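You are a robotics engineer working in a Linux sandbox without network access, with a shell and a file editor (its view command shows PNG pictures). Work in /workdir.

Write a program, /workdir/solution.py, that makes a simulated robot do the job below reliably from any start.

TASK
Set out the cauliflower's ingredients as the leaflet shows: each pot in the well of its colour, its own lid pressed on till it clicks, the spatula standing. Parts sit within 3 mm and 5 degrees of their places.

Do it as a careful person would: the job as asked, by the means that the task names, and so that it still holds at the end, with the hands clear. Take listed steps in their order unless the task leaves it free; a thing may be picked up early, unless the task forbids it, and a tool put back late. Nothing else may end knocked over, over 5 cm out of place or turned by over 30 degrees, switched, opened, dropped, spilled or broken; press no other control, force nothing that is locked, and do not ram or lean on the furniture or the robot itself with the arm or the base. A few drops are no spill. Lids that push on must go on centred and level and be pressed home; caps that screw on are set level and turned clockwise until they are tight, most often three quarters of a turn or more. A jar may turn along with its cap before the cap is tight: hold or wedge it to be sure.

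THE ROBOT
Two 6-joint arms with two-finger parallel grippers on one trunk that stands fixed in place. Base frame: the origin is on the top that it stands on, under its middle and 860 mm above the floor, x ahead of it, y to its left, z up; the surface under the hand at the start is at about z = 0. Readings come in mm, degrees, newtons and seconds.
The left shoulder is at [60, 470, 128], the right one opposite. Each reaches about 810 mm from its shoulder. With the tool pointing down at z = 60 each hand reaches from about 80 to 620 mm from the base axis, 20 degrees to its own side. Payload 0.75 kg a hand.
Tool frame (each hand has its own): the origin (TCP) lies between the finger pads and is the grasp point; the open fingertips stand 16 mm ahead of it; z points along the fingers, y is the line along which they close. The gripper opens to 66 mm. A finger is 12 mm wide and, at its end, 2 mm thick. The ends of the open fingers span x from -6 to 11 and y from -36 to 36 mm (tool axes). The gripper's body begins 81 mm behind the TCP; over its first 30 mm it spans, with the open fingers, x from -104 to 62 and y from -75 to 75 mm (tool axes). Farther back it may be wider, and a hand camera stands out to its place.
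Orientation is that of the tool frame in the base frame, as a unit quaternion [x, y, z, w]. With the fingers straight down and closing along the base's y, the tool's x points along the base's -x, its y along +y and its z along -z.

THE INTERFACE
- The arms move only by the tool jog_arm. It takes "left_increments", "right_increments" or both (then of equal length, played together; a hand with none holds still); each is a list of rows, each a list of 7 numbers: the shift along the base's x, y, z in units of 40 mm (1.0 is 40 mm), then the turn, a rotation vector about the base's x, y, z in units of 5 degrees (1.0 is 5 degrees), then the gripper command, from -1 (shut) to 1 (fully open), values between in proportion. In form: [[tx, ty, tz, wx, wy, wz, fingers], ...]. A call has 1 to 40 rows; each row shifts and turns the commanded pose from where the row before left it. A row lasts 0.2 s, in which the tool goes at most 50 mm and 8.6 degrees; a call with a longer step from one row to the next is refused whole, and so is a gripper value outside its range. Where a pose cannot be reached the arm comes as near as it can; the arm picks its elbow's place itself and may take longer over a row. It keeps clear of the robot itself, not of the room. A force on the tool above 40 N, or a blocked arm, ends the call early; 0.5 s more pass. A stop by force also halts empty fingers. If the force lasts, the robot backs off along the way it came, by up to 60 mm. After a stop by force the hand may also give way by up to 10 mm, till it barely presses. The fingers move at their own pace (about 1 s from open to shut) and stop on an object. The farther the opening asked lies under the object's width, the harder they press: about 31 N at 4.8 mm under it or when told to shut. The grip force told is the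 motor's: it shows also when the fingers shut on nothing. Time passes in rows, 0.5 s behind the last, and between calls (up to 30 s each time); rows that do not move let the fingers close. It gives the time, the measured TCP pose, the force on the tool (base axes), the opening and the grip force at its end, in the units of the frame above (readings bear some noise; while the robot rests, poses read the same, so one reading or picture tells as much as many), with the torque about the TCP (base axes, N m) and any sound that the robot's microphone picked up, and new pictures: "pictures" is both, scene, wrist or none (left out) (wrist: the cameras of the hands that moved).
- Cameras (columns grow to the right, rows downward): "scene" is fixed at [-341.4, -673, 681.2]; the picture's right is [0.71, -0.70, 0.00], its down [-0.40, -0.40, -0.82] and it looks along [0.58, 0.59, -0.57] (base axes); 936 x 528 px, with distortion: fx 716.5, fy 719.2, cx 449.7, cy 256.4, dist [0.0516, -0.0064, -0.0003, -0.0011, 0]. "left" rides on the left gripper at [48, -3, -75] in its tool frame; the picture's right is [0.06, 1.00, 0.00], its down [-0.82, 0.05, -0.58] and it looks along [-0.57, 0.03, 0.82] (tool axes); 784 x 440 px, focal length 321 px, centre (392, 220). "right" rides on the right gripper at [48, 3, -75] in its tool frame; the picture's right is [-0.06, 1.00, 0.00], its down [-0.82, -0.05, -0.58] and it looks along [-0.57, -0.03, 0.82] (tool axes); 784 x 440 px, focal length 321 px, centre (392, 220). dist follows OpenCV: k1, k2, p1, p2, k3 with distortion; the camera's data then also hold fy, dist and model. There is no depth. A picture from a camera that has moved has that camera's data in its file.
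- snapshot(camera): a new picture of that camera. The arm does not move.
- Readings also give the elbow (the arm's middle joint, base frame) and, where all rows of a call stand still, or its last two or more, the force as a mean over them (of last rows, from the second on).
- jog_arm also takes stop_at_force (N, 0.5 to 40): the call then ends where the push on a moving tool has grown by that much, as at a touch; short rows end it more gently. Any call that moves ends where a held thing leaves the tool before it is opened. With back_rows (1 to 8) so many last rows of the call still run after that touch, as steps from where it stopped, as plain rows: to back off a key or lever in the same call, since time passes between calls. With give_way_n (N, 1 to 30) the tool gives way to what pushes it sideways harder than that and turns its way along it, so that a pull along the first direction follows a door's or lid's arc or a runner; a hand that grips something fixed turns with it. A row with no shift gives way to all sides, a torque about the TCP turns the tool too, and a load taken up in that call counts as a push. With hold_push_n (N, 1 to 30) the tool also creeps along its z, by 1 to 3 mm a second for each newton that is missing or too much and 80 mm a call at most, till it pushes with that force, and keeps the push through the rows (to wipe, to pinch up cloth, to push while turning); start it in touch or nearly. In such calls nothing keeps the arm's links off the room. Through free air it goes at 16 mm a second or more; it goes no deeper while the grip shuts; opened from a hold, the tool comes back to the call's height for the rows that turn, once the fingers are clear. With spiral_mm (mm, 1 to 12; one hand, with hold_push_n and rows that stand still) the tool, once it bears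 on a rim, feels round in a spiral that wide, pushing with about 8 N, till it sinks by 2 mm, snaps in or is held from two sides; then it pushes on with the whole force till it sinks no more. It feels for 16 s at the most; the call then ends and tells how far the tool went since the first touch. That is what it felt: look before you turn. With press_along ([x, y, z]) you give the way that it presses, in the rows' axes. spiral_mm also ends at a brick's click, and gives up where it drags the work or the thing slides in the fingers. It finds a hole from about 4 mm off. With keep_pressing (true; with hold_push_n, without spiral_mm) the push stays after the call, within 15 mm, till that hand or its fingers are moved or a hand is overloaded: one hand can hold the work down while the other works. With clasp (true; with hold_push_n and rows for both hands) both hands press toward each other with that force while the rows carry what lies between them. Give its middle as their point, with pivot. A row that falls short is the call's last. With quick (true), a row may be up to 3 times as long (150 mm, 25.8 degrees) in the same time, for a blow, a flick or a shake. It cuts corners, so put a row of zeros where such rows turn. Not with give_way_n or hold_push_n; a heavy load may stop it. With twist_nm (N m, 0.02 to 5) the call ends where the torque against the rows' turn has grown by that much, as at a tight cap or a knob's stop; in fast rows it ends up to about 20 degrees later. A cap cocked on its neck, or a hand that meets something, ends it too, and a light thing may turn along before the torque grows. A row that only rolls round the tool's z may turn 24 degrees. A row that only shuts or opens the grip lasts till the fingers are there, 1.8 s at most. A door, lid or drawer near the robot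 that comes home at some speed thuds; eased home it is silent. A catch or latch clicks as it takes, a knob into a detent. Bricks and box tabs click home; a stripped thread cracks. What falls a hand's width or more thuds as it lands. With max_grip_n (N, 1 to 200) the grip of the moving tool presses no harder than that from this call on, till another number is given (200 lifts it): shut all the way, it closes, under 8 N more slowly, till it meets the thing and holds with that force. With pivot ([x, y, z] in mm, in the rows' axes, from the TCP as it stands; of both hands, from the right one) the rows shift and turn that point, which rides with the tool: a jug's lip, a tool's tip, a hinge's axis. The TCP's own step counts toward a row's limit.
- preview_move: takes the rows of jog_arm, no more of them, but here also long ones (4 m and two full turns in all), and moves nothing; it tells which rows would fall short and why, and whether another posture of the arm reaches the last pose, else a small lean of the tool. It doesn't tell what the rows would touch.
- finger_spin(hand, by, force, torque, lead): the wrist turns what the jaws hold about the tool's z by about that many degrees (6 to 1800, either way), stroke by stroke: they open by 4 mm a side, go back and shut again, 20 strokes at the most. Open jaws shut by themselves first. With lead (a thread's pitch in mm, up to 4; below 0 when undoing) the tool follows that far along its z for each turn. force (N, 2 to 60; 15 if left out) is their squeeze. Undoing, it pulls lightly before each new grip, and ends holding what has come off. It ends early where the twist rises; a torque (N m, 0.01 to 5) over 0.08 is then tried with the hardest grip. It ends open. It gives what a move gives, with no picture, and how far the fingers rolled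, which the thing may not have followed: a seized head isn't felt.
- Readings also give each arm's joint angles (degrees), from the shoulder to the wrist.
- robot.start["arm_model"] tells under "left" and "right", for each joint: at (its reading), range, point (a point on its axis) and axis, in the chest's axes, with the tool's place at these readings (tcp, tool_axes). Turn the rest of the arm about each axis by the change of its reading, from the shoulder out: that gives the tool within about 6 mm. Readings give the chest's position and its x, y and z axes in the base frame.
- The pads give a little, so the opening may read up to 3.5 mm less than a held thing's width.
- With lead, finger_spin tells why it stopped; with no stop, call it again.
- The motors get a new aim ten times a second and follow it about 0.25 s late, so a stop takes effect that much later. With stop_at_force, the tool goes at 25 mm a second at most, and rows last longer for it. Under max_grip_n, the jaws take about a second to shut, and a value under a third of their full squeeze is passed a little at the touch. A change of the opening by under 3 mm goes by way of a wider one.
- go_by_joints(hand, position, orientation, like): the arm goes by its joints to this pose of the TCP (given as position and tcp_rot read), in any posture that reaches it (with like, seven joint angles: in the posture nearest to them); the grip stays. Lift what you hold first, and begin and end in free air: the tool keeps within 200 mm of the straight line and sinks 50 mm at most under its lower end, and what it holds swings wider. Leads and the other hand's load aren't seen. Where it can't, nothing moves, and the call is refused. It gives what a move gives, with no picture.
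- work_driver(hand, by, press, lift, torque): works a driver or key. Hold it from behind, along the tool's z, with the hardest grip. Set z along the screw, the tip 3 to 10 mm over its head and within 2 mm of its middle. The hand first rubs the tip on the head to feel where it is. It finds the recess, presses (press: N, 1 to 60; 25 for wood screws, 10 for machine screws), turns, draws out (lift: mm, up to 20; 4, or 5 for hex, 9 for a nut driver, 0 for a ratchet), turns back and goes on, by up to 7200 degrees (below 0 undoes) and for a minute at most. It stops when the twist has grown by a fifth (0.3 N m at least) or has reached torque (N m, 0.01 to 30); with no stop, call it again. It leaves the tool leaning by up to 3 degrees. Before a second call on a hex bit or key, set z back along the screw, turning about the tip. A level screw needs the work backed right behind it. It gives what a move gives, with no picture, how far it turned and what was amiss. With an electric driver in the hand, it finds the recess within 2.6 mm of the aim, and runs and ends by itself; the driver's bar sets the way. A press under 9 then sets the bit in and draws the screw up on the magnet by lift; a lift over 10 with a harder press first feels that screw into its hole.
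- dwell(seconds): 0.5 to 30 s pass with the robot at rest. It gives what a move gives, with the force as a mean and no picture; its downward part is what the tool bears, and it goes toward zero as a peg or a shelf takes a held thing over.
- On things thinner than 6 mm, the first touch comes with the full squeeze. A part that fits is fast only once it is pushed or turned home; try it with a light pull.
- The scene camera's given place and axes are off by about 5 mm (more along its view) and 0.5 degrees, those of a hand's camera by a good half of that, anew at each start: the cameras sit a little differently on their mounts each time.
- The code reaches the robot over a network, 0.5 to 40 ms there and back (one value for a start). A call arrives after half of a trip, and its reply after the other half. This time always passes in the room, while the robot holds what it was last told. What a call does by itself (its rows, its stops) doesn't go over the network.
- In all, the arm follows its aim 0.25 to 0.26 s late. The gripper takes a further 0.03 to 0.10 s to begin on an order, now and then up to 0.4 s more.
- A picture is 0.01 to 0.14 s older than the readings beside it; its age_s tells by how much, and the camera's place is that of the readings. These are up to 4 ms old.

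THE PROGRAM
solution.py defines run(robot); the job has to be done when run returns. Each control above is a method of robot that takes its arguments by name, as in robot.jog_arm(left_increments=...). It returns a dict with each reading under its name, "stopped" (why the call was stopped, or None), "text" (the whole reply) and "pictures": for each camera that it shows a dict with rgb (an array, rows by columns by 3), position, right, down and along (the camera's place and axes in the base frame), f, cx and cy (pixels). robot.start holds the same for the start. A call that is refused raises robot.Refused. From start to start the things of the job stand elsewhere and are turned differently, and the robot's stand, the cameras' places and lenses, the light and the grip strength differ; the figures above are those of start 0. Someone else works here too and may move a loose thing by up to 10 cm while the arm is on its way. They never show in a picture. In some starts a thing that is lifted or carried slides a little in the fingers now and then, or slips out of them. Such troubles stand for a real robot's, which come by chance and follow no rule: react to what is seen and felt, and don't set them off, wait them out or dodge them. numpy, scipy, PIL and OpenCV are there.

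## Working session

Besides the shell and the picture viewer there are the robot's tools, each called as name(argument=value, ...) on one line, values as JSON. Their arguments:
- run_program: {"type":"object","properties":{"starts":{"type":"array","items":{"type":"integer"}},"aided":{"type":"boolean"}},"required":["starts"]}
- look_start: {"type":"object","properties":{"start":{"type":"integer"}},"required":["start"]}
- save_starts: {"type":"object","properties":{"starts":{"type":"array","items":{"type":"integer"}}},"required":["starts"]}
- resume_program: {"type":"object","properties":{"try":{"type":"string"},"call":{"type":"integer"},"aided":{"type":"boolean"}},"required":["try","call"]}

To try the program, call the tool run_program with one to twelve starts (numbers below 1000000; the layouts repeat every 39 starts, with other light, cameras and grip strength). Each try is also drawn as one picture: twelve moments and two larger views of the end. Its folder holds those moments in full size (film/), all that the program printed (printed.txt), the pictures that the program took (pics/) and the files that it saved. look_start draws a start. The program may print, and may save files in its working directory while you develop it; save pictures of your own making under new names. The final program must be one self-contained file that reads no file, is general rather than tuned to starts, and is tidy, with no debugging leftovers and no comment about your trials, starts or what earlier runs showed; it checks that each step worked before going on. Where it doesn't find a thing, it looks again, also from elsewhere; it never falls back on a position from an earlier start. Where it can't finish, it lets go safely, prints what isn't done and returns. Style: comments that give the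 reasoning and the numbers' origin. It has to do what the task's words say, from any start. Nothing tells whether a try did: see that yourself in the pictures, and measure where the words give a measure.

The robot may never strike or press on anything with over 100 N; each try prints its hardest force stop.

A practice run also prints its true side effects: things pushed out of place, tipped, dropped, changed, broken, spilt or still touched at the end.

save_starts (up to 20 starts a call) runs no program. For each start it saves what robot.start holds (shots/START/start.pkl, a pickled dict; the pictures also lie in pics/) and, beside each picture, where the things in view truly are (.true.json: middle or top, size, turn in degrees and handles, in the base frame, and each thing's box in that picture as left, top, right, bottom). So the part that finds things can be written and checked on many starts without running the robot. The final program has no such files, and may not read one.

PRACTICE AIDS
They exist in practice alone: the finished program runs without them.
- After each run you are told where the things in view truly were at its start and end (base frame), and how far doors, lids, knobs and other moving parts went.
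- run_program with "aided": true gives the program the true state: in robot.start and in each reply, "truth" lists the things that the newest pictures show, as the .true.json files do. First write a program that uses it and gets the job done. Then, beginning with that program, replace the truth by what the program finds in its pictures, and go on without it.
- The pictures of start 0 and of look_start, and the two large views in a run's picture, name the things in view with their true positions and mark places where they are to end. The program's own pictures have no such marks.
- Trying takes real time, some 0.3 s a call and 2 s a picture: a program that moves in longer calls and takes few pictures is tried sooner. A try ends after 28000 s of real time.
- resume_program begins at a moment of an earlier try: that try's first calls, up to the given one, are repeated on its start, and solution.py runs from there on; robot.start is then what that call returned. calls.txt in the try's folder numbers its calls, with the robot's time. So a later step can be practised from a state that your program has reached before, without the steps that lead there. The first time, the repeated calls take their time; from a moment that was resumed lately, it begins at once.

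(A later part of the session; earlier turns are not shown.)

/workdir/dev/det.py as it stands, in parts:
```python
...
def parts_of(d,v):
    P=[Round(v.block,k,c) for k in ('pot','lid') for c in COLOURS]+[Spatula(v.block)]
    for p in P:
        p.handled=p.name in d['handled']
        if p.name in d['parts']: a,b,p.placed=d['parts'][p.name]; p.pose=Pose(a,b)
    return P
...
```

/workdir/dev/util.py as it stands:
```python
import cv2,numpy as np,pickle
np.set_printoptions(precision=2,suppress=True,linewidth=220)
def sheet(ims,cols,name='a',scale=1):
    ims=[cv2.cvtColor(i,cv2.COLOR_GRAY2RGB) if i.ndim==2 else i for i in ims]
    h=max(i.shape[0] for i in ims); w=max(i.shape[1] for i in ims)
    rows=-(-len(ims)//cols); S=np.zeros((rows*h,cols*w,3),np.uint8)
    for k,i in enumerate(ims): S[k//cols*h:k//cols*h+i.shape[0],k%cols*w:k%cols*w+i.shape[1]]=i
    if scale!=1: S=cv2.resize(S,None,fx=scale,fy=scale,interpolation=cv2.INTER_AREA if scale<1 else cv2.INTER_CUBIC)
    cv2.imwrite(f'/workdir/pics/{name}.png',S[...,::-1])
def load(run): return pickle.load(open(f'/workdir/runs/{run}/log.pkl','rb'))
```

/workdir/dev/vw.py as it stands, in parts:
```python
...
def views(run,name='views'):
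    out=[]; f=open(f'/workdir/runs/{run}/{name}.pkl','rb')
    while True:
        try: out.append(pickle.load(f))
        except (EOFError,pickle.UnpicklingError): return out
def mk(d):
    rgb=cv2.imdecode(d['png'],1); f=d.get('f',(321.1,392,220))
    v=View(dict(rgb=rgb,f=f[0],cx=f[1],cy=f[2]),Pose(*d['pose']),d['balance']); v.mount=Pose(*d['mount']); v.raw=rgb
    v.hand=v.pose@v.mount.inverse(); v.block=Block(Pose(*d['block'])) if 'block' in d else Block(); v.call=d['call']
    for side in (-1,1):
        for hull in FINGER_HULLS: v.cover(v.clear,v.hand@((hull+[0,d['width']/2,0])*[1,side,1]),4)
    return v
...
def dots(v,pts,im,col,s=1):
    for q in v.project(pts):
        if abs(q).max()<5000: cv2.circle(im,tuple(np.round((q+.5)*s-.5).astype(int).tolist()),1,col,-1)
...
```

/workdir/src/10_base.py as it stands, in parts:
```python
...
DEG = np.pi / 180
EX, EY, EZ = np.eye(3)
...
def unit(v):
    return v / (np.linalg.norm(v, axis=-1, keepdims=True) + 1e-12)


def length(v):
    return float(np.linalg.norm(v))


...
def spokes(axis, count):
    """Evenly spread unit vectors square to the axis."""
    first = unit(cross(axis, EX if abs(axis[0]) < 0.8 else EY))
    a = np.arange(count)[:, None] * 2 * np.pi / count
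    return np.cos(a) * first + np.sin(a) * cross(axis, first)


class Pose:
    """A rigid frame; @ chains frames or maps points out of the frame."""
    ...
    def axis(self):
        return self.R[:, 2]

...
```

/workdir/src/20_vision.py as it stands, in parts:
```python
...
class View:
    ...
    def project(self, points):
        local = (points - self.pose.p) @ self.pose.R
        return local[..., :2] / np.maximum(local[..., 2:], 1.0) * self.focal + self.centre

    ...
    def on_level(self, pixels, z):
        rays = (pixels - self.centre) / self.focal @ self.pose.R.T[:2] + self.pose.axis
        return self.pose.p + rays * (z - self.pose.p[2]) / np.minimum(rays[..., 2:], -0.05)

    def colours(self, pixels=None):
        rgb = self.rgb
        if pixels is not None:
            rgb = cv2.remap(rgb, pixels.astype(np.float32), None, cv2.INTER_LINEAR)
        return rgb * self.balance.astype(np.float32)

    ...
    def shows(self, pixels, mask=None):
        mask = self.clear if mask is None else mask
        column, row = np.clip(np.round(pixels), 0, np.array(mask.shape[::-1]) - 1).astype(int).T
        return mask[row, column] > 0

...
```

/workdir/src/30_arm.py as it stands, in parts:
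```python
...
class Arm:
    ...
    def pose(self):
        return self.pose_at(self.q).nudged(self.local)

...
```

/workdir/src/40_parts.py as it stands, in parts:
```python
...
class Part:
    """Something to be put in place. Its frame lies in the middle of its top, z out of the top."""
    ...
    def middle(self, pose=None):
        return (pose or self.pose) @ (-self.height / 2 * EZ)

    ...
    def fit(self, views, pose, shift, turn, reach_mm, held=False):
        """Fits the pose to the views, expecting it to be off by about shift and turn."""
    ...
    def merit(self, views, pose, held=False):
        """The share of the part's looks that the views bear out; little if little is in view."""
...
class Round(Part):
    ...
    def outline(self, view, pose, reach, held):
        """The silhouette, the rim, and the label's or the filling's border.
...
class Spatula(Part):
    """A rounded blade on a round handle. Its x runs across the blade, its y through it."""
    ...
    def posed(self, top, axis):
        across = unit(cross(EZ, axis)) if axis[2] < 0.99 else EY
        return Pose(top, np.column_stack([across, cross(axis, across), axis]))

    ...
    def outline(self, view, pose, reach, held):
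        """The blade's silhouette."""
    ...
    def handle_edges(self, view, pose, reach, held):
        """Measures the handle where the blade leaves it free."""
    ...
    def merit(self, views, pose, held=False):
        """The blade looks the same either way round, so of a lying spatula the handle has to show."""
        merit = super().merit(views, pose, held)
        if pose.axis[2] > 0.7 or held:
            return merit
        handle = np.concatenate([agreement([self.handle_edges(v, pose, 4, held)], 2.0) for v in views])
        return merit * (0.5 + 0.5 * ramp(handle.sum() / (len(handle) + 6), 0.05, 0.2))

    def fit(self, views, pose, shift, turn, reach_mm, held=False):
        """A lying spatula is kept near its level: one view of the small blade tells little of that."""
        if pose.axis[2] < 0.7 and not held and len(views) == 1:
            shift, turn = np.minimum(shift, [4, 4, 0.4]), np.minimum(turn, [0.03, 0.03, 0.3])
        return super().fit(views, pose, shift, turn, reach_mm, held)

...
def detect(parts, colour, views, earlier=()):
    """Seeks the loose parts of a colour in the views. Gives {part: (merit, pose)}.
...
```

```bash
cd /workdir && cat > dev/sp.py <<'E'
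"""lying spatula: estimate against truth at each recorded view after the drop: sp.py RUN.."""
import sys; sys.path.insert(0,'/workdir/dev')
from pl import *
np.set_printoptions(precision=2,suppress=True,linewidth=200)
for run in sys.argv[1:]:
    last=None
    for d in views(run):
        if 'pink spatula' in d['handled'] and d['truth']:
            T=d['truth']['things'] if isinstance(d['truth'],dict) else d['truth']
            for t in T:
                if 'spatula' in t['name']:
                    c=(Pose(*d['base'])@np.array(t['centre'],float)).round(0)
                    key=(tuple(c),t.get('tilt'))
                    if key!=last and not d['held']: print(run,d['call'],c,{k:v for k,v in t.items() if k not in('box','centre','name')})
                    last=key
E
python3 dev/sp.py 026_start74 026_start75 026_start76 026_start77 026_start79 026_start80 026_start81 026_start83 2>&1 | cut -c1-220 | head -60
```

```text
026_start74 314 [ -26. -218.   18.] {'size': [26.0, 12.0, 125.0], 'yaw': -120.0, 'tilt': 90, 'foot_top_z': [10.0, 26.0]}
026_start74 328 [ -48. -257.   18.] {'size': [26.0, 12.0, 125.0], 'yaw': -135.0, 'tilt': 90, 'foot_top_z': [10.0, 26.0]}
026_start74 343 [ -44. -258.   18.] {'size': [26.0, 12.0, 125.0], 'yaw': -134.0, 'tilt': 90, 'foot_top_z': [10.0, 26.0]}
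026_start74 357 [ -46. -258.   18.] {'size': [26.0, 12.0, 125.0], 'yaw': -135.0, 'tilt': 90, 'foot_top_z': [10.0, 26.0]}
026_start74 369 [ -46. -256.   18.] {'size': [26.0, 12.0, 125.0], 'yaw': -135.0, 'tilt': 90, 'foot_top_z': [10.0, 26.0]}
026_start74 400 [ -48. -257.   18.] {'size': [26.0, 12.0, 125.0], 'yaw': -135.0, 'tilt': 90, 'foot_top_z': [10.0, 26.0]}
026_start74 415 [ -44. -260.   18.] {'size': [26.0, 12.0, 125.0], 'yaw': -135.0, 'tilt': 90, 'foot_top_z': [10.0, 26.0]}
026_start74 447 [ -82. -269.   18.] {'size': [26.0, 12.0, 125.0], 'yaw': 175.0, 'tilt': 90, 'foot_top_z': [12.0, 25.0]}
026_start75 269 [ 129. -307.   19.] {'size': [26.0, 12.0, 125.0], 'yaw': -97.0, 'tilt': 104, 'foot_top_z': [-2.0, 40.0]}
026_start75 282 [  52. -287.   18.] {'size': [26.0, 12.0, 125.0], 'yaw': -135.0, 'tilt': 90, 'foot_top_z': [10.0, 27.0]}
026_start75 300 [  50. -287.   18.] {'size': [26.0, 12.0, 125.0], 'yaw': -135.0, 'tilt': 90, 'foot_top_z': [10.0, 26.0]}
026_start75 329 [  52. -288.   18.] {'size': [26.0, 12.0, 125.0], 'yaw': -135.0, 'tilt': 90, 'foot_top_z': [10.0, 26.0]}
026_start75 341 [  50. -289.   18.] {'size': [26.0, 12.0, 125.0], 'yaw': -134.0, 'tilt': 90, 'foot_top_z': [10.0, 26.0]}
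026_start75 353 [  47. -285.   18.] {'size': [26.0, 12.0, 125.0], 'yaw': -134.0, 'tilt': 90, 'foot_top_z': [10.0, 27.0]}
026_start75 376 [  51. -287.   18.] {'size': [26.0, 12.0, 125.0], 'yaw': -134.0, 'tilt': 90, 'foot_top_z': [10.0, 26.0]}
026_start76 338 [  85. -271.   23.] {'size': [26.0, 12.0, 125.0], 'yaw': -92.0, 'tilt': 85, 'foot_top_z': [5.0, 41.0]}
026_start77 310 [ 151. -278.   12.] {'size': [26.0, 12.0, 125.0], 'yaw': 21.0, 'tilt': 97, 'foot_top_z': [-2.0, 26.0]}
026_start77 323 [  53. -281.   18.] {'size': [26.0, 12.0, 125.0], 'yaw': 45.0, 'tilt': 90, 'foot_top_z': [10.0, 27.0]}
026_start77 358 [  51. -282.   18.] {'size': [26.0, 12.0, 125.0], 'yaw': 42.0, 'tilt': 90, 'foot_top_z': [11.0, 26.0]}
026_start79 328 [  86. -294.   33.] {'size': [26.0, 12.0, 125.0], 'yaw': 87.0, 'tilt': 97, 'foot_top_z': [12.0, 54.0]}
026_start80 279 [  76. -236.   23.] {'size': [26.0, 12.0, 125.0], 'yaw': -93.0, 'tilt': 85, 'foot_top_z': [5.0, 41.0]}
026_start81 357 [  81. -260.   18.] {'size': [26.0, 12.0, 125.0], 'yaw': 33.0, 'tilt': 90, 'foot_top_z': [10.0, 27.0]}
026_start81 373 [  46. -254.   18.] {'size': [26.0, 12.0, 125.0], 'yaw': -135.0, 'tilt': 90, 'foot_top_z': [10.0, 26.0]}
026_start83 280 [  -8. -225.   18.] {'size': [26.0, 12.0, 125.0], 'yaw': -94.0, 'tilt': 90, 'foot_top_z': [11.0, 26.0]}
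026_start83 295 [ -38. -255.   18.] {'size': [26.0, 12.0, 125.0], 'yaw': -135.0, 'tilt': 90, 'foot_top_z': [10.0, 26.0]}
026_start83 305 [ -70. -152.   54.] {'size': [26.0, 12.0, 125.0], 'yaw': -47.0, 'tilt': 90, 'foot_top_z': [45.0, 63.0]}
026_start83 320 [ -28. -253.   18.] {'size': [26.0, 12.0, 125.0], 'yaw': -135.0, 'tilt': 90, 'foot_top_z': [10.0, 26.0]}
026_start83 346 [ -56. -321.   18.] {'size': [26.0, 12.0, 125.0], 'yaw': -130.0, 'tilt': 90, 'foot_top_z': [12.0, 25.0]}
026_start83 351 [ -57. -323.   18.] {'size': [26.0, 12.0, 125.0], 'yaw': -130.0, 'tilt': 90, 'foot_top_z': [12.0, 25.0]}
026_start83 372 [ -10. -331.   18.] {'size': [26.0, 12.0, 125.0], 'yaw': 0.0, 'tilt': 90, 'foot_top_z': [10.0, 27.0]}
026_start83 394 [  -4. -292.   18.] {'size': [26.0, 12.0, 125.0], 'yaw': -8.0, 'tilt': 90, 'foot_top_z': [11.0, 25.0]}
026_start83 408 [   5. -254.   18.] {'size': [26.0, 12.0, 125.0], 'yaw': -135.0, 'tilt': 90, 'foot_top_z': [10.0, 26.0]}
```

```bash
cd /workdir && python3 dev/vw.py 026_start76 345,347,353,355 2 1 && cp pics/a.png pics/b.png && python3 dev/vw.py 026_start81 361,367,373,374,375,376 2 0.8
```

```text
(no output)
```

View /workdir/pics/b.png

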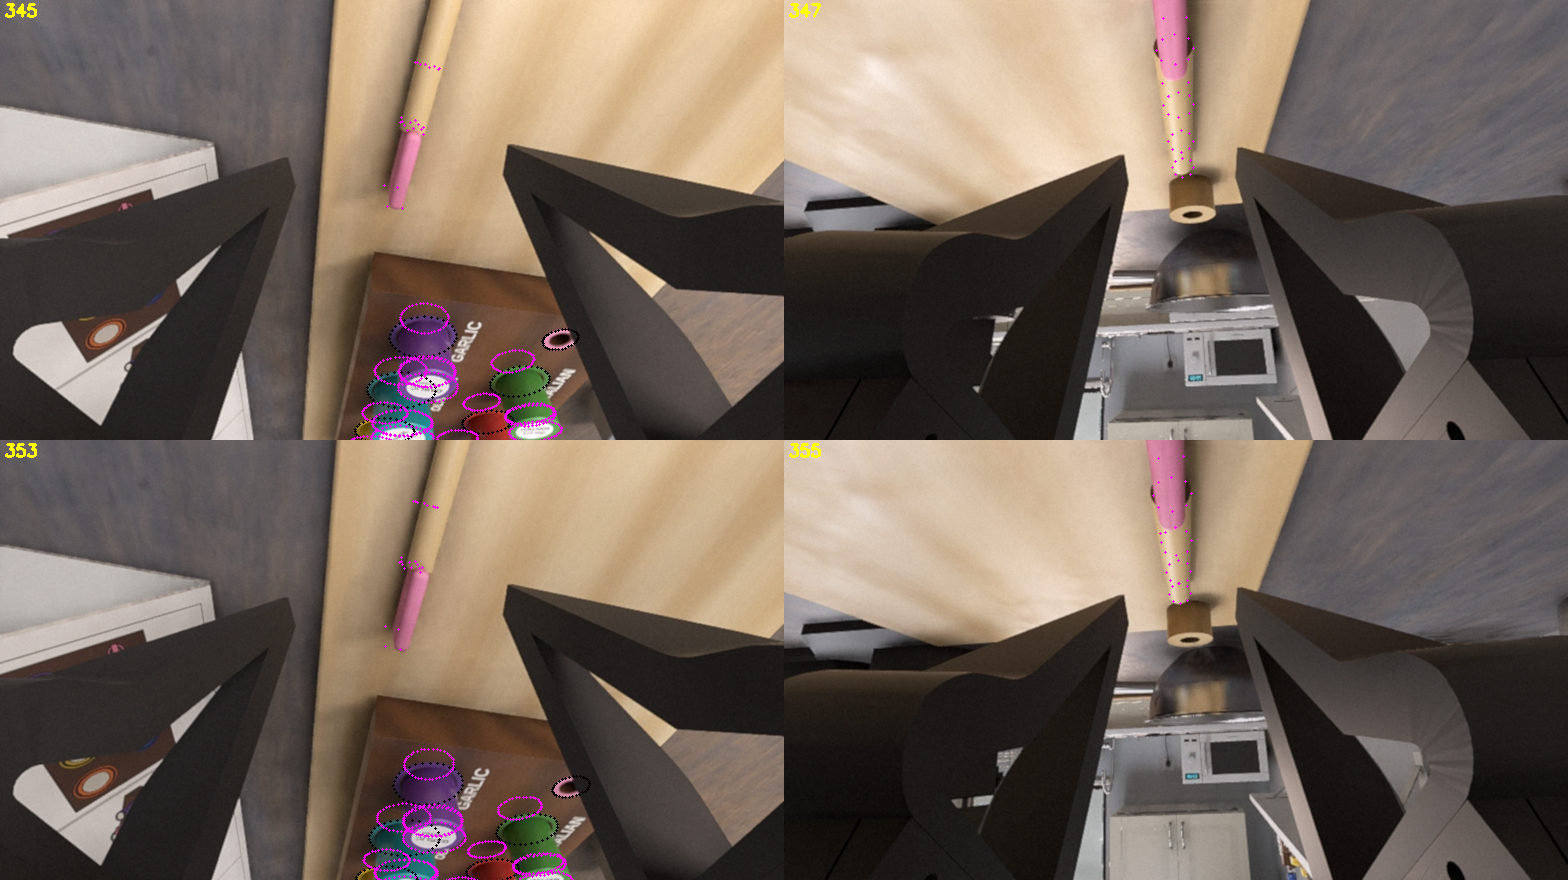

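View /workdir/pics/a.png

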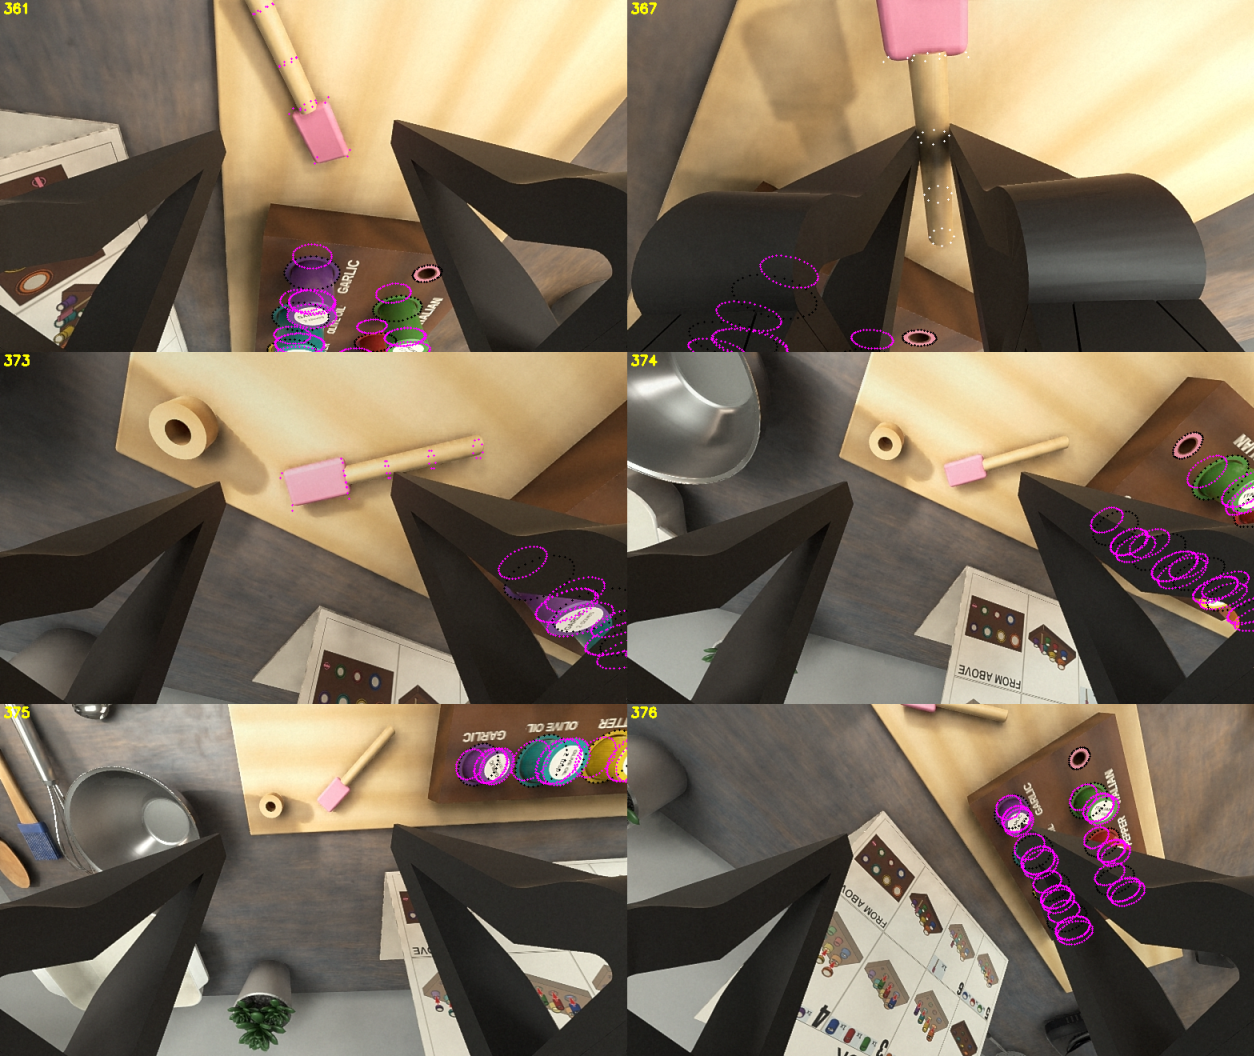

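```bash
cd /workdir && sed -n 1,150p src/20_vision.py
```

```text
# ---------------------------------------------------------------------------------- pictures

# Hue (degrees), its half range, and the least saturation where dark and where bright, after white
# balance. Board and walnut share the hues of yellow and orange; highlights bleach every paint.
PAINT = {"purple": (272, 28, 0.24, 0.20), "teal": (182, 26, 0.28, 0.24),
         "yellow": (54, 14, 0.48, 0.38), "orange": (26, 10, 0.58, 0.40),
         "green": (118, 38, 0.26, 0.20), "red": (-2, 14, 0.46, 0.30),
         "blue": (222, 18, 0.30, 0.26), "pink": (325, 28, 0.17, 0.17),
         "wood": (40, 16, 0.2, 0.16)}
# The rings' colours under neutral light, against which a camera's cast is measured.
NEUTRAL = {"purple": (123, 83, 166), "teal": (49, 139, 146), "green": (84, 153, 80),
           "blue": (58, 95, 182), "red": (184, 66, 62)}

# A finger in the tool frame, y counted outward from half the opening; triangulated from pictures
# of the open and the shut gripper. First its three clean silhouette edges, each with the side on
# which the background lies, then the corners of its blade and of its root.
FINGER_EDGES = [((9.1, 1.5, 15.5), (18.1, 22, -30), (1, 1, 1)),
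                ((9.1, 0, 15.5), (-0.7, 0, 15.5), (0, -1, 0)),
                ((-0.7, 0, 15.5), (-17.6, 4.7, -30), (-1, -1, 0))]
FINGER_HULLS = [np.array(corners, float) for corners in (
    [(9.1, 0, 15.5), (9.1, 1.5, 15.5), (-0.7, 0, 15.5), (-0.7, 1.5, 15.5),
     (20.5, 4, -42), (20.5, 27.5, -42), (-28, 7, -58), (-28, 30, -58)],
    [(21, 4, -38), (21, 33, -38), (27, 4, -47), (27, 33, -47), (28, 4, -60), (28, 33, -60)])]


def paint_share(rgb, colour):
    """How surely (0 to 1) each pixel shows the given paint, a white label or a black finger."""
    hue, sat, value = cv2.split(cv2.cvtColor(rgb, cv2.COLOR_RGB2HSV))
    if colour == "white":
        return ramp(sat, 0.32, 0.2) * ramp(value, 70, 110)
    if colour == "black":
        return ramp(value, 110, 70)
    middle, half, dark, bright = PAINT[colour]
    least = dark + (bright - dark) * ramp(value, 130, 200)
    off = np.abs((hue - middle + 180) % 360 - 180)
    return (ramp(off, half + 4, half - 4) * ramp(sat, least - 0.07, least + 0.07)
            * ramp(sat * value, 14, 28))


class View:
    """A hand camera's picture with the camera's pose (axes: right, down, along)."""

    def __init__(self, picture, pose, balance):
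        self.rgb = cv2.GaussianBlur(np.asarray(picture["rgb"], np.uint8), (0, 0), 0.6)
        self.focal, self.centre = picture["f"], np.array([picture["cx"], picture["cy"]])
        self.pose, self.balance = pose, balance
        self.whole = np.zeros(self.rgb.shape[:2], np.uint8)
        self.whole[4:-4, 4:-4] = 1
        self.clear = self.whole.copy()      # the fingers get blanked in this one
        self.paints = {}
        # Glare is clipped before the camera's gain, so labels and highlights are equally bright.
        self.white = np.maximum(np.percentile(self.rgb[::3, ::3], 99.7, (0, 1)), 170).astype(np.float32)

    def project(self, points):
        local = (points - self.pose.p) @ self.pose.R
        return local[..., :2] / np.maximum(local[..., 2:], 1.0) * self.focal + self.centre

    def scale(self, point):
        """Pixels per mm at a point."""
        return self.focal / max((point - self.pose.p) @ self.pose.axis, 1.0)

    def on_level(self, pixels, z):
        rays = (pixels - self.centre) / self.focal @ self.pose.R.T[:2] + self.pose.axis
        return self.pose.p + rays * (z - self.pose.p[2]) / np.minimum(rays[..., 2:], -0.05)

    def colours(self, pixels=None):
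        rgb = self.rgb
        if pixels is not None:
            rgb = cv2.remap(rgb, pixels.astype(np.float32), None, cv2.INTER_LINEAR)
        return rgb * self.balance.astype(np.float32)

    def paint(self, colour):
        if colour not in self.paints:
            self.paints = {colour: paint_share(self.colours(), colour).astype(np.float32)}
        return self.paints[colour]

    def shows(self, pixels, mask=None):
        mask = self.clear if mask is None else mask
        column, row = np.clip(np.round(pixels), 0, np.array(mask.shape[::-1]) - 1).astype(int).T
        return mask[row, column] > 0

    def cover(self, mask, points, margin):
        """Blanks the convex body with these corners in the mask."""
        if np.min((points - self.pose.p) @ self.pose.axis) > 2:
            hull = cv2.convexHull(np.round(self.project(points)).astype(np.int32))
            cv2.fillConvexPoly(mask, hull, 0)
            cv2.polylines(mask, [hull], True, 0, 2 * margin + 1)

    def blobs(self, colour, mask):
        """Middle (pixels) and convex outline of each patch of a paint."""
        patch = ((self.paint(colour) > 0.5) & (mask > 0)).astype(np.uint8)
        patch = cv2.morphologyEx(patch, cv2.MORPH_CLOSE, np.ones((3, 3), np.uint8))
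        for contour in cv2.findContours(patch, cv2.RETR_EXTERNAL, cv2.CHAIN_APPROX_SIMPLE)[0]:
            hull = cv2.convexHull(contour)
            m = cv2.moments(hull)
            if m["m00"] > 60:
                yield np.array([m["m10"], m["m01"]]) / m["m00"], hull

    def labels(self, colour, radius):
        """The middle (pixels) of each white disc of a radius that is rimmed with a paint's hue.

        Glare can bleach a lid beyond the paint test; against its own label it still shows its hue.
        """
        pale = (self.rgb / self.white).min(2) * self.clear
        contours = [contour for least in (0.93, 0.8) for contour in cv2.findContours(
            (pale > least).astype(np.uint8), cv2.RETR_LIST, cv2.CHAIN_APPROX_NONE)[0]]
        for contour in contours:
            area = -cv2.contourArea(contour, oriented=True)     # holes count as negative
            if area < 100:
                continue
            middle, axes, _ = cv2.fitEllipse(contour)
            sizes = np.array(cv2.fitEllipse(self.on_level(contour, 20)[..., :2].astype(np.float32))[1])
            is_ellipse = abs(area / (np.prod(axes) * np.pi / 4) - 1) < 0.06
            if is_ellipse and min(abs(sizes / (2 * radius) - 1)) < 0.11:
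                label, rim = (np.median(self.colours(middle + k * (contour - middle))[:, 0], 0)
                              for k in (0.85, 1.2))
                hue, sat, _ = cv2.cvtColor((rim / (label + 1))[None, None], cv2.COLOR_RGB2HSV)[0, 0]
                wanted, half = PAINT[colour][:2]
                if sat > 0.1 and abs(wrap((hue - wanted) * DEG)) < (half + 14) * DEG:
                    yield np.array(middle)

    def normals(self, points, tangents, outward):
        """The outward directions in the picture, square to a model's edges."""
        pixels = self.project(points)
        normal = unit(self.project(points + 0.1 * tangents) - pixels)[:, ::-1] * [1, -1]
        side = np.sum(normal * (self.project(points + 0.1 * outward) - pixels), 1, keepdims=True)
        return normal * np.where(side < 0, -1, 1)

    def best_shift(self, points, tangents, outward, colour, reach):
        """The shift (pixels, up to reach) that lays most of a model's edges on the paint's border."""
        grid = np.linspace(-reach, reach, 17)
        shifts = np.stack(np.meshgrid(grid, grid), -1).reshape(-1, 1, 2)
        pixels = self.project(points) + shifts
        across = max(1.5, reach / 8) * self.normals(points, tangents, outward)
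        within, beyond = (cv2.remap(self.paint(colour), at.astype(np.float32), None, cv2.INTER_LINEAR)
                          for at in (pixels - across, pixels + across))
        return shifts[np.argmax(np.sum(within * (1 - beyond), 1)), 0]

    def edges(self, points, tangents, outward, colour, reach, mask=None, crease=0.0, glossy=0.0):
        """Seeks the paint's border across each model edge point, within reach pixels.

        A crease may have the same paint on both sides. A glossy wall mirrors its surroundings, so
        there any sharp border counts for a little. Gives for the points in view: the point, the
        offset's gradient by the point's position, the offset in pixels and the edge's quality.
        """
        pixels = self.project(points)
        seen = self.shows(pixels, mask)
        points, pixels, tangents, outward = (a[seen] for a in (points, pixels, tangents, outward))
        crease, glossy = ((a + np.zeros(len(seen)))[seen, None] for a in (crease, glossy))
        if not len(points):
```

```bash
cd /workdir && sed -n 236,278p src/60_job.py; cat dev/det.py; sed -n 1,60p src/10_base.py
```

```text
    def look_at(self, *where):
        arm, hand = self.viewpoint(*where)
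        arm.opening = FULL_OPENING
        self.travel(arm, hand)
        return self.look(arm)

    def locate(self, part):
        """Brings the part's pose up to date from near, wherever it has got to."""
        doubted = False
        for swing in np.array([0, 60, -60, 30, -30, 0]) * DEG:
            if part.pose is None:
                self.search(part)
            # Only a look at one of its ends tells which way round a toppled pot lies.
            along = part.pose.axis if swing and part.kind == "pot" else EZ
            view = self.look_at(part.pose @ (-part.patch[1] * EZ), swing, 175, along)
            refit = part.fit([view], part.pose, 4, 0.1, 4)
            stayed = part.merit([view], refit) > 0.45 and length(refit.p - part.pose.p) < 8
            views = part.sightings[-3:] + [view] if stayed else [view]
            merit, pose = detect(self.parts, part.colour, [view], views[:-1]).get(part, (0, None))
            if merit < 0.5 and stayed and part.belief(views, refit) > merit:
                merit, pose = part.belief(views, refit), refit
            note("locate", part.name, merit, len(views), pose and (part.middle(pose), pose.axis), part.paint_shown(view))  #dbg
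            if merit < 0.5 and not stayed and not doubted and part.paint_shown(view) > 0.2:
                doubted = True      # its paint is still there, and one view may just be poor
            elif merit < 0.42:
                doubted = False
                part.lose()
            else:
                part.pose, part.sightings = pose, views
                self.keep_track(view, part)
                # A part that does not stand flat is seen from two sides before it is believed.
                if merit > 0.5 and (pose.axis[2] > 0.999 or (swing and len(views) > 1)):
                    return
        if part.pose is None:
            raise Trouble(f"the {part.name} cannot be made out")

    def keep_track(self, view, near):
        """Notices loose parts about another one that are not, or no longer, where they were."""
        gone = {p.colour for p in self.parts if not p.placed and (
            p.pose is None or p.in_sight(view) > 0.9 and length(p.pose.p - near.pose.p) < 160
            and p.merit([view], p.fit([view], p.pose, 3, 0.05, 3)) < 0.35)}
        self.register([view], gone - {near.colour})

import sys; sys.path.insert(0,'/workdir/dev')
from vw import *
def parts_of(d,v):
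    P=[Round(v.block,k,c) for k in ('pot','lid') for c in COLOURS]+[Spatula(v.block)]
    for p in P:
        p.handled=p.name in d['handled']
        if p.name in d['parts']: a,b,p.placed=d['parts'][p.name]; p.pose=Pose(a,b)
    return P
def test(run,name,lo,hi):
    for d in views(run):
        if lo<=d['call']<=hi:
            v=mk(d); P=parts_of(d,v); p=[q for q in P if q.name==name][0]
            t=[t for t in d['truth'] if t['name'].split()[0]==name.split()[0] and t['name'].split()[-1]==name.split()[-1]]
            mid=t and (Pose(*d['base'])@np.array(t[0]['centre'])).round(0)
            f=detect(P,p.colour,[v]).get(p)
            print(run,d['call'],mid,t and (t[0]['tilt'],t[0]['yaw']),f and (round(f[0],2),p.middle(f[1]).round(0),f[1].axis.round(2),f[1].R[:,0].round(2) if p.kind=='spatula' else ''))
if __name__=='__main__':
    test('022_start12','purple lid',179,190); test('022_start0','purple lid',194,203)
"""Sets out the ingredient block: seven pots into their wells, their lids on, the spatula in.

The arms are soft and read their pose some degrees wrong, while a pot has 0.8 mm of room in its
well. So each hand first calibrates itself on the block's coloured rings, and every pick and
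placement is then measured with the hand's camera and corrected before anything is touched.

Units are mm and radians. Positions are in the station frame unless noted: its origin lies on the
table under the block's middle, x points to the leaflet and y along the rows, to the orange well.
"""
import re
from itertools import product

import cv2
import numpy as np
from scipy.spatial.transform import Rotation

cv2.setNumThreads(1)

DEG = np.pi / 180
EX, EY, EZ = np.eye(3)

# The kit, measured in calibrated hand-camera pictures.
BOARD = (130.0, 410.0, 12.0)        # half sizes in x and y, height of the top
BLOCK = (90.0, 155.0, 48.0)
WELLS = {                           # x, y, radius of what goes in
    "purple": (48, -116, 17), "teal": (48, -44, 22), "yellow": (48, 32, 22),
    "orange": (48, 112, 27), "green": (-40, -75, 17), "red": (-40, -4, 17),
    "blue": (-40, 75, 22), "pink": (-45, -132, 6)}
COLOURS = [c for c in WELLS if c != "pink"]     # the leaflet's order: back row, then front row
RING = (1.8, 5.6)                   # a well's painted ring, beyond the radius of what goes in
WELL_FLOOR, WELL_PLAY = 32.0, 0.8
POT_HEIGHT, POT_WALL, POT_CHAMFER = 40.0, 2.4, 2.2
LID_HEIGHT, LID_DISC = 16.0, 10.0   # a disc with a plug beneath it
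PLUG_INSET = 5.0                    # how much less the radius is at the plug's end
LID_OVERHANG, LID_LABEL = 0.5, 0.722    # the label's radius is a share of the lid's
SPATULA_LENGTH, HANDLE_RADIUS = 125.0, 6.0
BLADE, BLADE_ROUNDING = np.array([26.0, 8.0, 41.0]), 3.2
HOLDER = (85.0, -370.0, 14.0, 34.0)     # the spatula's stand on the board: x, y, radius, top


class Trouble(Exception):
    """A step did not work; the caller looks again and tries anew."""


def unit(v):
    return v / (np.linalg.norm(v, axis=-1, keepdims=True) + 1e-12)


def length(v):
    return float(np.linalg.norm(v))


def cross(a, b):
    """np.cross without its overhead, which would dominate the many small fits."""
    return a[..., [1, 2, 0]] * b[..., [2, 0, 1]] - a[..., [2, 0, 1]] * b[..., [1, 2, 0]]


def angle(a, b):
    return float(np.arccos(np.clip(unit(a) @ unit(b), -1, 1)))
```

```bash
cd /workdir && cat > /tmp/pk.py <<'E'
import sys; sys.path.insert(0,'/workdir/dev')
from pl import *
np.set_printoptions(precision=2,suppress=True,linewidth=200)
import os
for run in sorted(os.listdir('runs')):
    if not run.startswith(('021','024','026')) or not os.path.exists(f'runs/{run}/views.pkl'): continue
    rows=[]
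    for d in views(run):
        if 'pink spatula' not in d['parts'] or d['held']: continue
        v=mk(d); p=Spatula(v.block); pose=Pose(*d['parts']['pink spatula'][:2])
        px=v.project(pose@np.array([(x,0,-z) for x in (-5,0,5) for z in (14,20,27)]))
        if v.shows(px).all() and length(pose.p-v.pose.p)<330:
            h=np.median(cv2.cvtColor(v.colours(px[None]),cv2.COLOR_RGB2HSV)[0]-0,0)
            hs=cv2.cvtColor(np.median(v.colours(px[None]),1)[None].astype(np.float32),cv2.COLOR_RGB2HSV)[0,0]
            if abs((hs[0]-330+180)%360-180)<50: rows.append([pose.axis[2]>.7,*hs])
    R=np.array(rows)
    if len(R): print(run,*[(['lying','stand'][k],len(r),np.percentile((r[:,1]+180)%360+180,[0,50,100]).round().tolist(),np.percentile(r[:,2],[0,50]).round(2).tolist(),int(np.median(r[:,3]))) for k in (1,0) for r in [R[R[:,0]==k]] if len(r)])
E
python3 /tmp/pk.py
```

```text
021_start20 ('stand', 13, [307.0, 328.0, 342.0], [0.28, 0.37], 141)
021_start34 ('stand', 10, [318.0, 328.0, 341.0], [0.29, 0.34], 182)
021_start36 ('stand', 10, [323.0, 332.0, 339.0], [0.31, 0.36], 162)
021_start38 ('stand', 9, [321.0, 335.0, 340.0], [0.29, 0.38], 202)
021_start40 ('stand', 12, [322.0, 336.0, 343.0], [0.3, 0.38], 170)
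021_start45 ('stand', 10, [320.0, 333.0, 339.0], [0.3, 0.37], 189)
021_start51 ('stand', 9, [322.0, 336.0, 341.0], [0.29, 0.38], 181)
021_start58 ('stand', 10, [316.0, 332.0, 340.0], [0.26, 0.35], 198)
024_start0 ('stand', 2, [324.0, 331.0, 339.0], [0.31, 0.35], 216) ('lying', 10, [325.0, 326.0, 328.0], [0.31, 0.32], 228)
024_start1 ('stand', 3, [325.0, 336.0, 338.0], [0.3, 0.36], 205) ('lying', 10, [326.0, 327.0, 329.0], [0.31, 0.32], 219)
024_start11 ('stand', 12, [324.0, 332.0, 343.0], [0.33, 0.37], 204) ('lying', 3, [327.0, 327.0, 328.0], [0.34, 0.35], 214)
024_start14 ('stand', 13, [305.0, 331.0, 343.0], [0.22, 0.36], 224) ('lying', 12, [291.0, 320.0, 320.0], [0.21, 0.3], 235)
024_start21 ('stand', 15, [325.0, 337.0, 346.0], [0.34, 0.4], 152) ('lying', 3, [329.0, 329.0, 330.0], [0.36, 0.37], 185)
024_start23 ('stand', 15, [306.0, 329.0, 342.0], [0.23, 0.34], 195) ('lying', 3, [327.0, 327.0, 329.0], [0.34, 0.34], 161)
024_start28 ('stand', 19, [318.0, 335.0, 341.0], [0.29, 0.36], 148) ('lying', 4, [320.0, 323.0, 324.0], [0.32, 0.32], 179)
024_start3 ('stand', 2, [320.0, 326.0, 333.0], [0.31, 0.35], 153) ('lying', 10, [322.0, 323.0, 325.0], [0.32, 0.33], 166)
026_start72 ('stand', 12, [292.0, 334.0, 344.0], [0.13, 0.36], 203)
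026_start73 ('stand', 13, [317.0, 326.0, 339.0], [0.15, 0.3], 239) ('lying', 7, [318.0, 321.0, 324.0], [0.29, 0.33], 233)
026_start74 ('stand', 3, [325.0, 337.0, 337.0], [0.31, 0.39], 175) ('lying', 25, [326.0, 329.0, 330.0], [0.34, 0.35], 205)
026_start75 ('stand', 2, [321.0, 329.0, 338.0], [0.3, 0.34], 174) ('lying', 24, [323.0, 326.0, 328.0], [0.32, 0.34], 185)
026_start76 ('stand', 5, [320.0, 332.0, 345.0], [0.29, 0.37], 190) ('lying', 30, [328.0, 341.0, 353.0], [0.28, 0.37], 173)
026_start77 ('stand', 2, [320.0, 328.0, 335.0], [0.28, 0.33], 241) ('lying', 14, [319.0, 324.0, 324.0], [0.29, 0.33], 237)
026_start78 ('stand', 2, [325.0, 331.0, 337.0], [0.33, 0.36], 166) ('lying', 13, [325.0, 328.0, 329.0], [0.34, 0.36], 172)
026_start79 ('stand', 3, [326.0, 339.0, 340.0], [0.33, 0.39], 181) ('lying', 17, [328.0, 342.0, 357.0], [0.32, 0.38], 116)
026_start80 ('stand', 2, [325.0, 332.0, 339.0], [0.32, 0.35], 181) ('lying', 39, [329.0, 340.0, 350.0], [0.34, 0.39], 147)
026_start81 ('stand', 3, [328.0, 343.0, 348.0], [0.32, 0.41], 172) ('lying', 3, [302.0, 327.0, 327.0], [0.18, 0.33], 206)
026_start82 ('stand', 15, [330.0, 337.0, 344.0], [0.34, 0.39], 166) ('lying', 19, [330.0, 331.0, 333.0], [0.35, 0.36], 202)
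026_start83 ('stand', 4, [324.0, 339.0, 339.0], [0.28, 0.4], 178) ('lying', 26, [325.0, 327.0, 332.0], [0.27, 0.33], 207)
```

```bash
cd /workdir && cat > dev/spb.py <<'E'
"""bench: detect the lying spatula in recorded views, alone and with the two views before: spb.py [-v]"""
import sys,os; sys.path.insert(0,'/workdir/dev')
from det import *
np.set_printoptions(precision=2,suppress=True,linewidth=200)
def one(run):
    out=[]; prev=[]; lastc=None; n=0
    for d in views(run):
        t=[t for t in d['truth'] or [] if 'spatula' in t['name']]
        if d['held'] or 'pink spatula' not in d['handled'] or not t or t[0]['tilt']<45: prev=[]; continue
        c=Pose(*d['base'])@np.array(t[0]['centre'],float); v=mk(d)
        if lastc is None or length(c-lastc)>.5: prev=[]; n=0
        lastc=c
        if not v.shows(v.project(c+50*spokes(EZ,6)),v.whole).mean()>.6 or length(c-v.pose.p)>330: continue
        n+=1
        if n>4: continue
        P=parts_of(d,v); p=P[-1]; p.placed=False
        f=detect(P,'pink',[v],prev[-2:]).get(p)
        out.append((run,d['call'],len(prev),t[0]['tilt'],round(c[2]),f and (round(f[0],2),(p.middle(f[1])-c).round(1),round(np.arccos(f[1].axis[2])/DEG))))
        prev.append(v)
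    return out
if __name__=='__main__':
    from multiprocessing import Pool
    runs=[r for r in sorted(os.listdir('/workdir/runs')) if r.startswith(('024','026','027','028')) and os.path.exists(f'/workdir/runs/{r}/views.pkl')]
    with Pool(2) as pool: R=sum(pool.map(one,runs),[])
    for r in R:
        if '-v' in sys.argv or not r[5] or length(r[5][1])>9: print(*r)
    for name,S in (('one view',[r for r in R if not r[2]]),('more',[r for r in R if r[2]])):
        G=[r for r in S if r[5] and length(r[5][1])<12]; F=[r for r in G if r[3]==90]
        print(name,len(S),'found',len(G),'merit %.2f'%np.median([r[5][0] for r in G]),'flat: z err',np.percentile([r[5][1][2] for r in F],[5,50,95]),'xy',np.percentile([length(r[5][1][:2]) for r in F],[50,95]),'tilt',np.percentile([r[5][2] for r in F],[5,50,95]))
E
time python3 dev/spb.py | cut -c1-170
```

```text
024_start1 346 3 90 18 (np.float64(0.51), array([ -0.3,  -1.1, -10.2]), 87)
024_start11 310 0 90 18 (np.float64(0.71), array([ -3.8, -10.1,   1.6]), 92)
024_start11 311 1 90 18 (np.float64(0.74), array([ -1.1, -10.4,   1.6]), 96)
024_start11 312 2 90 18 (np.float64(0.7), array([ -3.7, -10. ,   1.3]), 91)
024_start11 313 3 90 18 (np.float64(0.75), array([-3. , -9.2, -2.2]), 90)
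024_start21 295 0 90 6 None
024_start21 296 1 90 6 None
024_start23 310 1 95 19 (np.float64(0.46), array([10.1,  3.8, -2.8]), 96)
024_start23 312 3 95 19 None
024_start28 297 0 90 18 (np.float64(0.4), array([-0.9, -8.4, 57.6]), 17)
024_start3 346 0 90 18 (np.float64(0.45), array([-45.3, -24.3,  60.6]), 5)
026_start73 312 0 90 18 None
026_start73 314 1 90 18 (np.float64(0.5), array([-8.2, -5. ,  0. ]), 92)
026_start73 315 2 90 18 (np.float64(0.6), array([-9.2, -5. , -0.3]), 90)
026_start73 316 3 90 18 (np.float64(0.68), array([-8.7, -4.7, -2.5]), 88)
026_start73 326 0 90 18 (np.float64(0.41), array([-5.9, -2.5, -9.5]), 83)
026_start73 327 1 90 18 None
026_start73 331 2 90 18 (np.float64(0.57), array([-9. , -2.9, -3.8]), 87)
026_start73 332 3 90 18 None
026_start74 315 1 90 18 (np.float64(0.62), array([ 7.3,  3.8, -3.9]), 86)
026_start74 328 0 90 18 (np.float64(0.4), array([ 9.2,  5.6, -9.6]), 82)
026_start74 329 1 90 18 (np.float64(0.4), array([ 9.2,  5.6, -9.7]), 83)
026_start74 343 0 90 18 (np.float64(0.41), array([ 8.2,  5.5, -9. ]), 83)
026_start74 357 0 90 18 (np.float64(0.42), array([ 8.7,  5.2, -9.2]), 83)
026_start74 369 0 90 18 None
026_start74 370 1 90 18 (np.float64(0.45), array([ 9. ,  6.1, -8.3]), 87)
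026_start74 400 0 90 18 None
026_start74 401 1 90 18 (np.float64(0.47), array([ 9.3,  5.7, -4.1]), 92)
026_start74 415 0 90 18 None
026_start74 416 1 90 18 (np.float64(0.51), array([ 8.8,  5.3, -5.1]), 91)
026_start74 447 0 90 18 None
026_start74 448 1 90 18 (np.float64(0.44), array([-17.9, -40.8,  53.9]), 2)
026_start75 269 0 104 19 (np.float64(0.53), array([-13.4,   5.5,  -3.2]), 88)
026_start76 338 0 85 23 (np.float64(0.48), array([  1.6,   5.6, -10.2]), 85)
026_start76 342 1 85 23 None
026_start76 343 2 85 23 None
026_start77 313 3 97 12 None
026_start77 359 1 90 18 (np.float64(0.44), array([ 53.5, -64.7,  -2.9]), 91)
026_start78 312 0 90 18 (np.float64(0.48), array([ 5.5,  7.9, -2.8]), 88)
026_start78 314 1 90 18 (np.float64(0.43), array([ 6.8,  7.1, -8.9]), 93)
026_start78 327 0 90 18 (np.float64(0.45), array([ 6.5,  4.5, -8.4]), 84)
026_start79 328 0 97 33 (np.float64(0.5), array([  2.4,   1. , -16.7]), 89)
026_start79 330 1 97 33 (np.float64(0.54), array([ -0.5,  -4.2, -10.3]), 94)
026_start79 333 3 97 33 (np.float64(0.52), array([-3.8, -9.8,  0.1]), 99)
026_start80 284 3 85 23 (np.float64(0.48), array([ -1.6, -20.1,  -5.6]), 89)
026_start81 357 0 90 18 None
026_start81 373 0 90 18 None
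026_start81 374 1 90 18 None
026_start81 395 2 90 18 None
026_start81 427 3 90 18 None
026_start82 356 0 101 16 None
026_start82 361 3 101 16 None
026_start82 401 0 90 18 None
026_start83 305 0 90 54 (np.float64(0.41), array([54.5, 59.6,  1.7]), 91)
026_start83 307 1 90 54 None
026_start83 320 0 90 18 None
026_start83 346 0 90 18 None
026_start83 351 0 90 18 (np.float64(0.47), array([ 20. , -21.8,  52.3]), 15)
one view 47 found 26 merit 0.52 flat: z err [-8.49 -4.65  1.46] xy [4.11 9.54] tilt [83.   86.5  91.85]
more 126 found 108 merit 0.62 flat: z err [-4.8  -1.4   2.06] xy [ 3.98 10.04] tilt [86. 89. 92.]
real	2m0.708s
user	3m57.076s
sys	0m1.381s
```

```bash
cd /workdir && cat > /tmp/z.py <<'E'
import sys,os; sys.path.insert(0,'/workdir/dev')
from det import *
np.set_printoptions(precision=2,suppress=True,linewidth=200)
ims=[]
for run,call in (('026_start74',328),('026_start74',331),('026_start75',282),('026_start75',283),('026_start78',327),('026_start78',328),('026_start81',373),('026_start83',320)):
    d=[d for d in views(run) if d['call']==call][0]; v=mk(d); p=Spatula(v.block); p.handled=True
    pose=Pose(*d['parts']['pink spatula'][:2]); ax=unit(pose.axis*[1,1,0])
    top=v.on_level(v.project(pose@(-20*EZ)),18)+20*ax
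    pose=p.posed(top,ax)
    pose=Part.fit(p,[v],pose,np.array([5,5,.05]),np.array([1e-3,1e-3,.2]),5)
    print(run,call,p.middle(pose),round(p.merit([v],pose),2),round(Part.merit(p,[v],pose),2))
    c=v.project(pose@(-45*EZ)).astype(int); s=3; W=130;H=85
    x0=np.clip(c[0]-W,0,784-2*W); y0=np.clip(c[1]-H,0,440-2*H)
    im=cv2.resize(v.raw,None,fx=s,fy=s,interpolation=cv2.INTER_CUBIC)
    dots(v,p.outline(v,pose,0,False)[0],im,(0,0,255),s)
    e=p.handle_edges(v,pose,3,False); dots(v,e[0],im,(0,160,0),s)
    ims.append(cv2.resize(im[y0*s:(y0+2*H)*s,x0*s:(x0+2*W)*s],None,fx=.8,fy=.8,interpolation=cv2.INTER_AREA))
sheet(ims[:6],2,'a',1)
E
python3 /tmp/z.py; sed -n 150,200p src/20_vision.py
```

```text
026_start74 328 [ -40.38 -254.88   17.99] 0.42 0.42
026_start74 331 [ -41.26 -254.94   17.99] 0.45 0.45
026_start75 282 [  51.15 -284.19   17.99] 0.4 0.4
026_start75 283 [  51.65 -282.23   17.99] 0.24 0.45
026_start78 327 [  48.24 -254.52   17.98] 0.46 0.46
026_start78 328 [  48.29 -254.1    17.98] 0.52 0.52
026_start81 373 [  47.35 -256.23   17.98] 0.29 0.29
026_start83 320 [ -29.54 -252.26   17.99] 0.45 0.45
        if not len(points):
            return points, points, np.zeros(0), np.zeros(0)
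        normal = self.normals(points, tangents, outward)
        steps = np.arange(-reach - 2.5, reach + 2.6, 0.5)
        rgb = self.colours(pixels[:, None] + normal[:, None] * steps[:, None])
        share = paint_share(rgb, colour)
        # A highlight may bleach a rim altogether; orange and yellow fade once their red is clipped.
        bleached = np.maximum(ramp(rgb.min(2), 160, 210) * (colour != "black"), ramp(
            rgb[..., 0] / self.balance[0] / self.white[0], 0.9, 0.96) * (colour in ("orange", "yellow")))
        lit = np.maximum(share, 0.6 * bleached)
        within = np.maximum(lit[:, :-8], lit[:, 2:-6])
        beyond = np.minimum(share[:, 8:], share[:, 6:-2])
        jump = np.linalg.norm(rgb[:, 6:-2] - rgb[:, 2:-6], axis=2)
        border = np.maximum(np.clip(within - (0.8 - 0.45 * crease) * beyond, 0, 1),
                            glossy * np.minimum(0.35, 14 / np.maximum(jump, 1)) * (1 - beyond + within))
        steps, each = steps[4:-4], np.arange(len(points))
        score = border * jump + 0.02 * glossy * jump
        best = 1 + np.argmax((score / (1 + (steps / (reach + 1)) ** 2))[:, 1:-1], 1)
        before, at, after = (jump[each, best + k] for k in (-1, 0, 1))
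        peak = np.clip((after - before) / (2 * np.maximum(2 * at - before - after, 1e-3)), -1, 1)
        quality = np.maximum(ramp(border[each, best], 0.15, 0.6), 0.45 * glossy[:, 0]) * ramp(at, 8, 24)
        depth = np.maximum((points - self.pose.p) @ self.pose.axis, 1.0)
        slant = np.sum(normal * (pixels - self.centre), 1) / self.focal
        gradient = np.c_[normal, -slant] @ self.pose.R.T * (self.focal / depth)[:, None]
        return points, gradient, steps[best] + 0.5 * peak, quality


def robust_step(edges, pivot, spread, pull, reach):
    """One outlier-proof least-squares step of a rigid model towards its measured edges.

    spread is the expected error of each of the six coordinates and pull the step back to the
    expected pose. Gives the step and the information that the edges alone hold.
    """
    points, gradient, offset, quality = (np.concatenate(a) for a in zip(*edges))
    J = np.hstack([gradient, cross(points - pivot, gradient)])
    prior, step = 1 / np.asarray(spread) ** 2, np.zeros(6)
    tolerance = max(0.6, reach / 4)
    for widen in (2, 1, 1):
        weight = quality / (1 + ((offset - J @ step) / (tolerance * widen)) ** 2) / tolerance ** 2
        information = (J.T * weight) @ J
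        step = np.linalg.solve(information + np.diag(prior), J.T @ (weight * offset) + prior * pull)
    return step, information


def agreement(edges, tolerance=1.3):
    """For each edge point, how well (0 to 1) the picture bears it out."""
    return np.concatenate([quality * ramp(np.abs(offset), 1.6 * tolerance, 0.6 * tolerance)
                           for _, _, offset, quality in edges])


def fit_rings(view, block, spread, hidden=(), reaches=(8, 4, 2, 2)):
```

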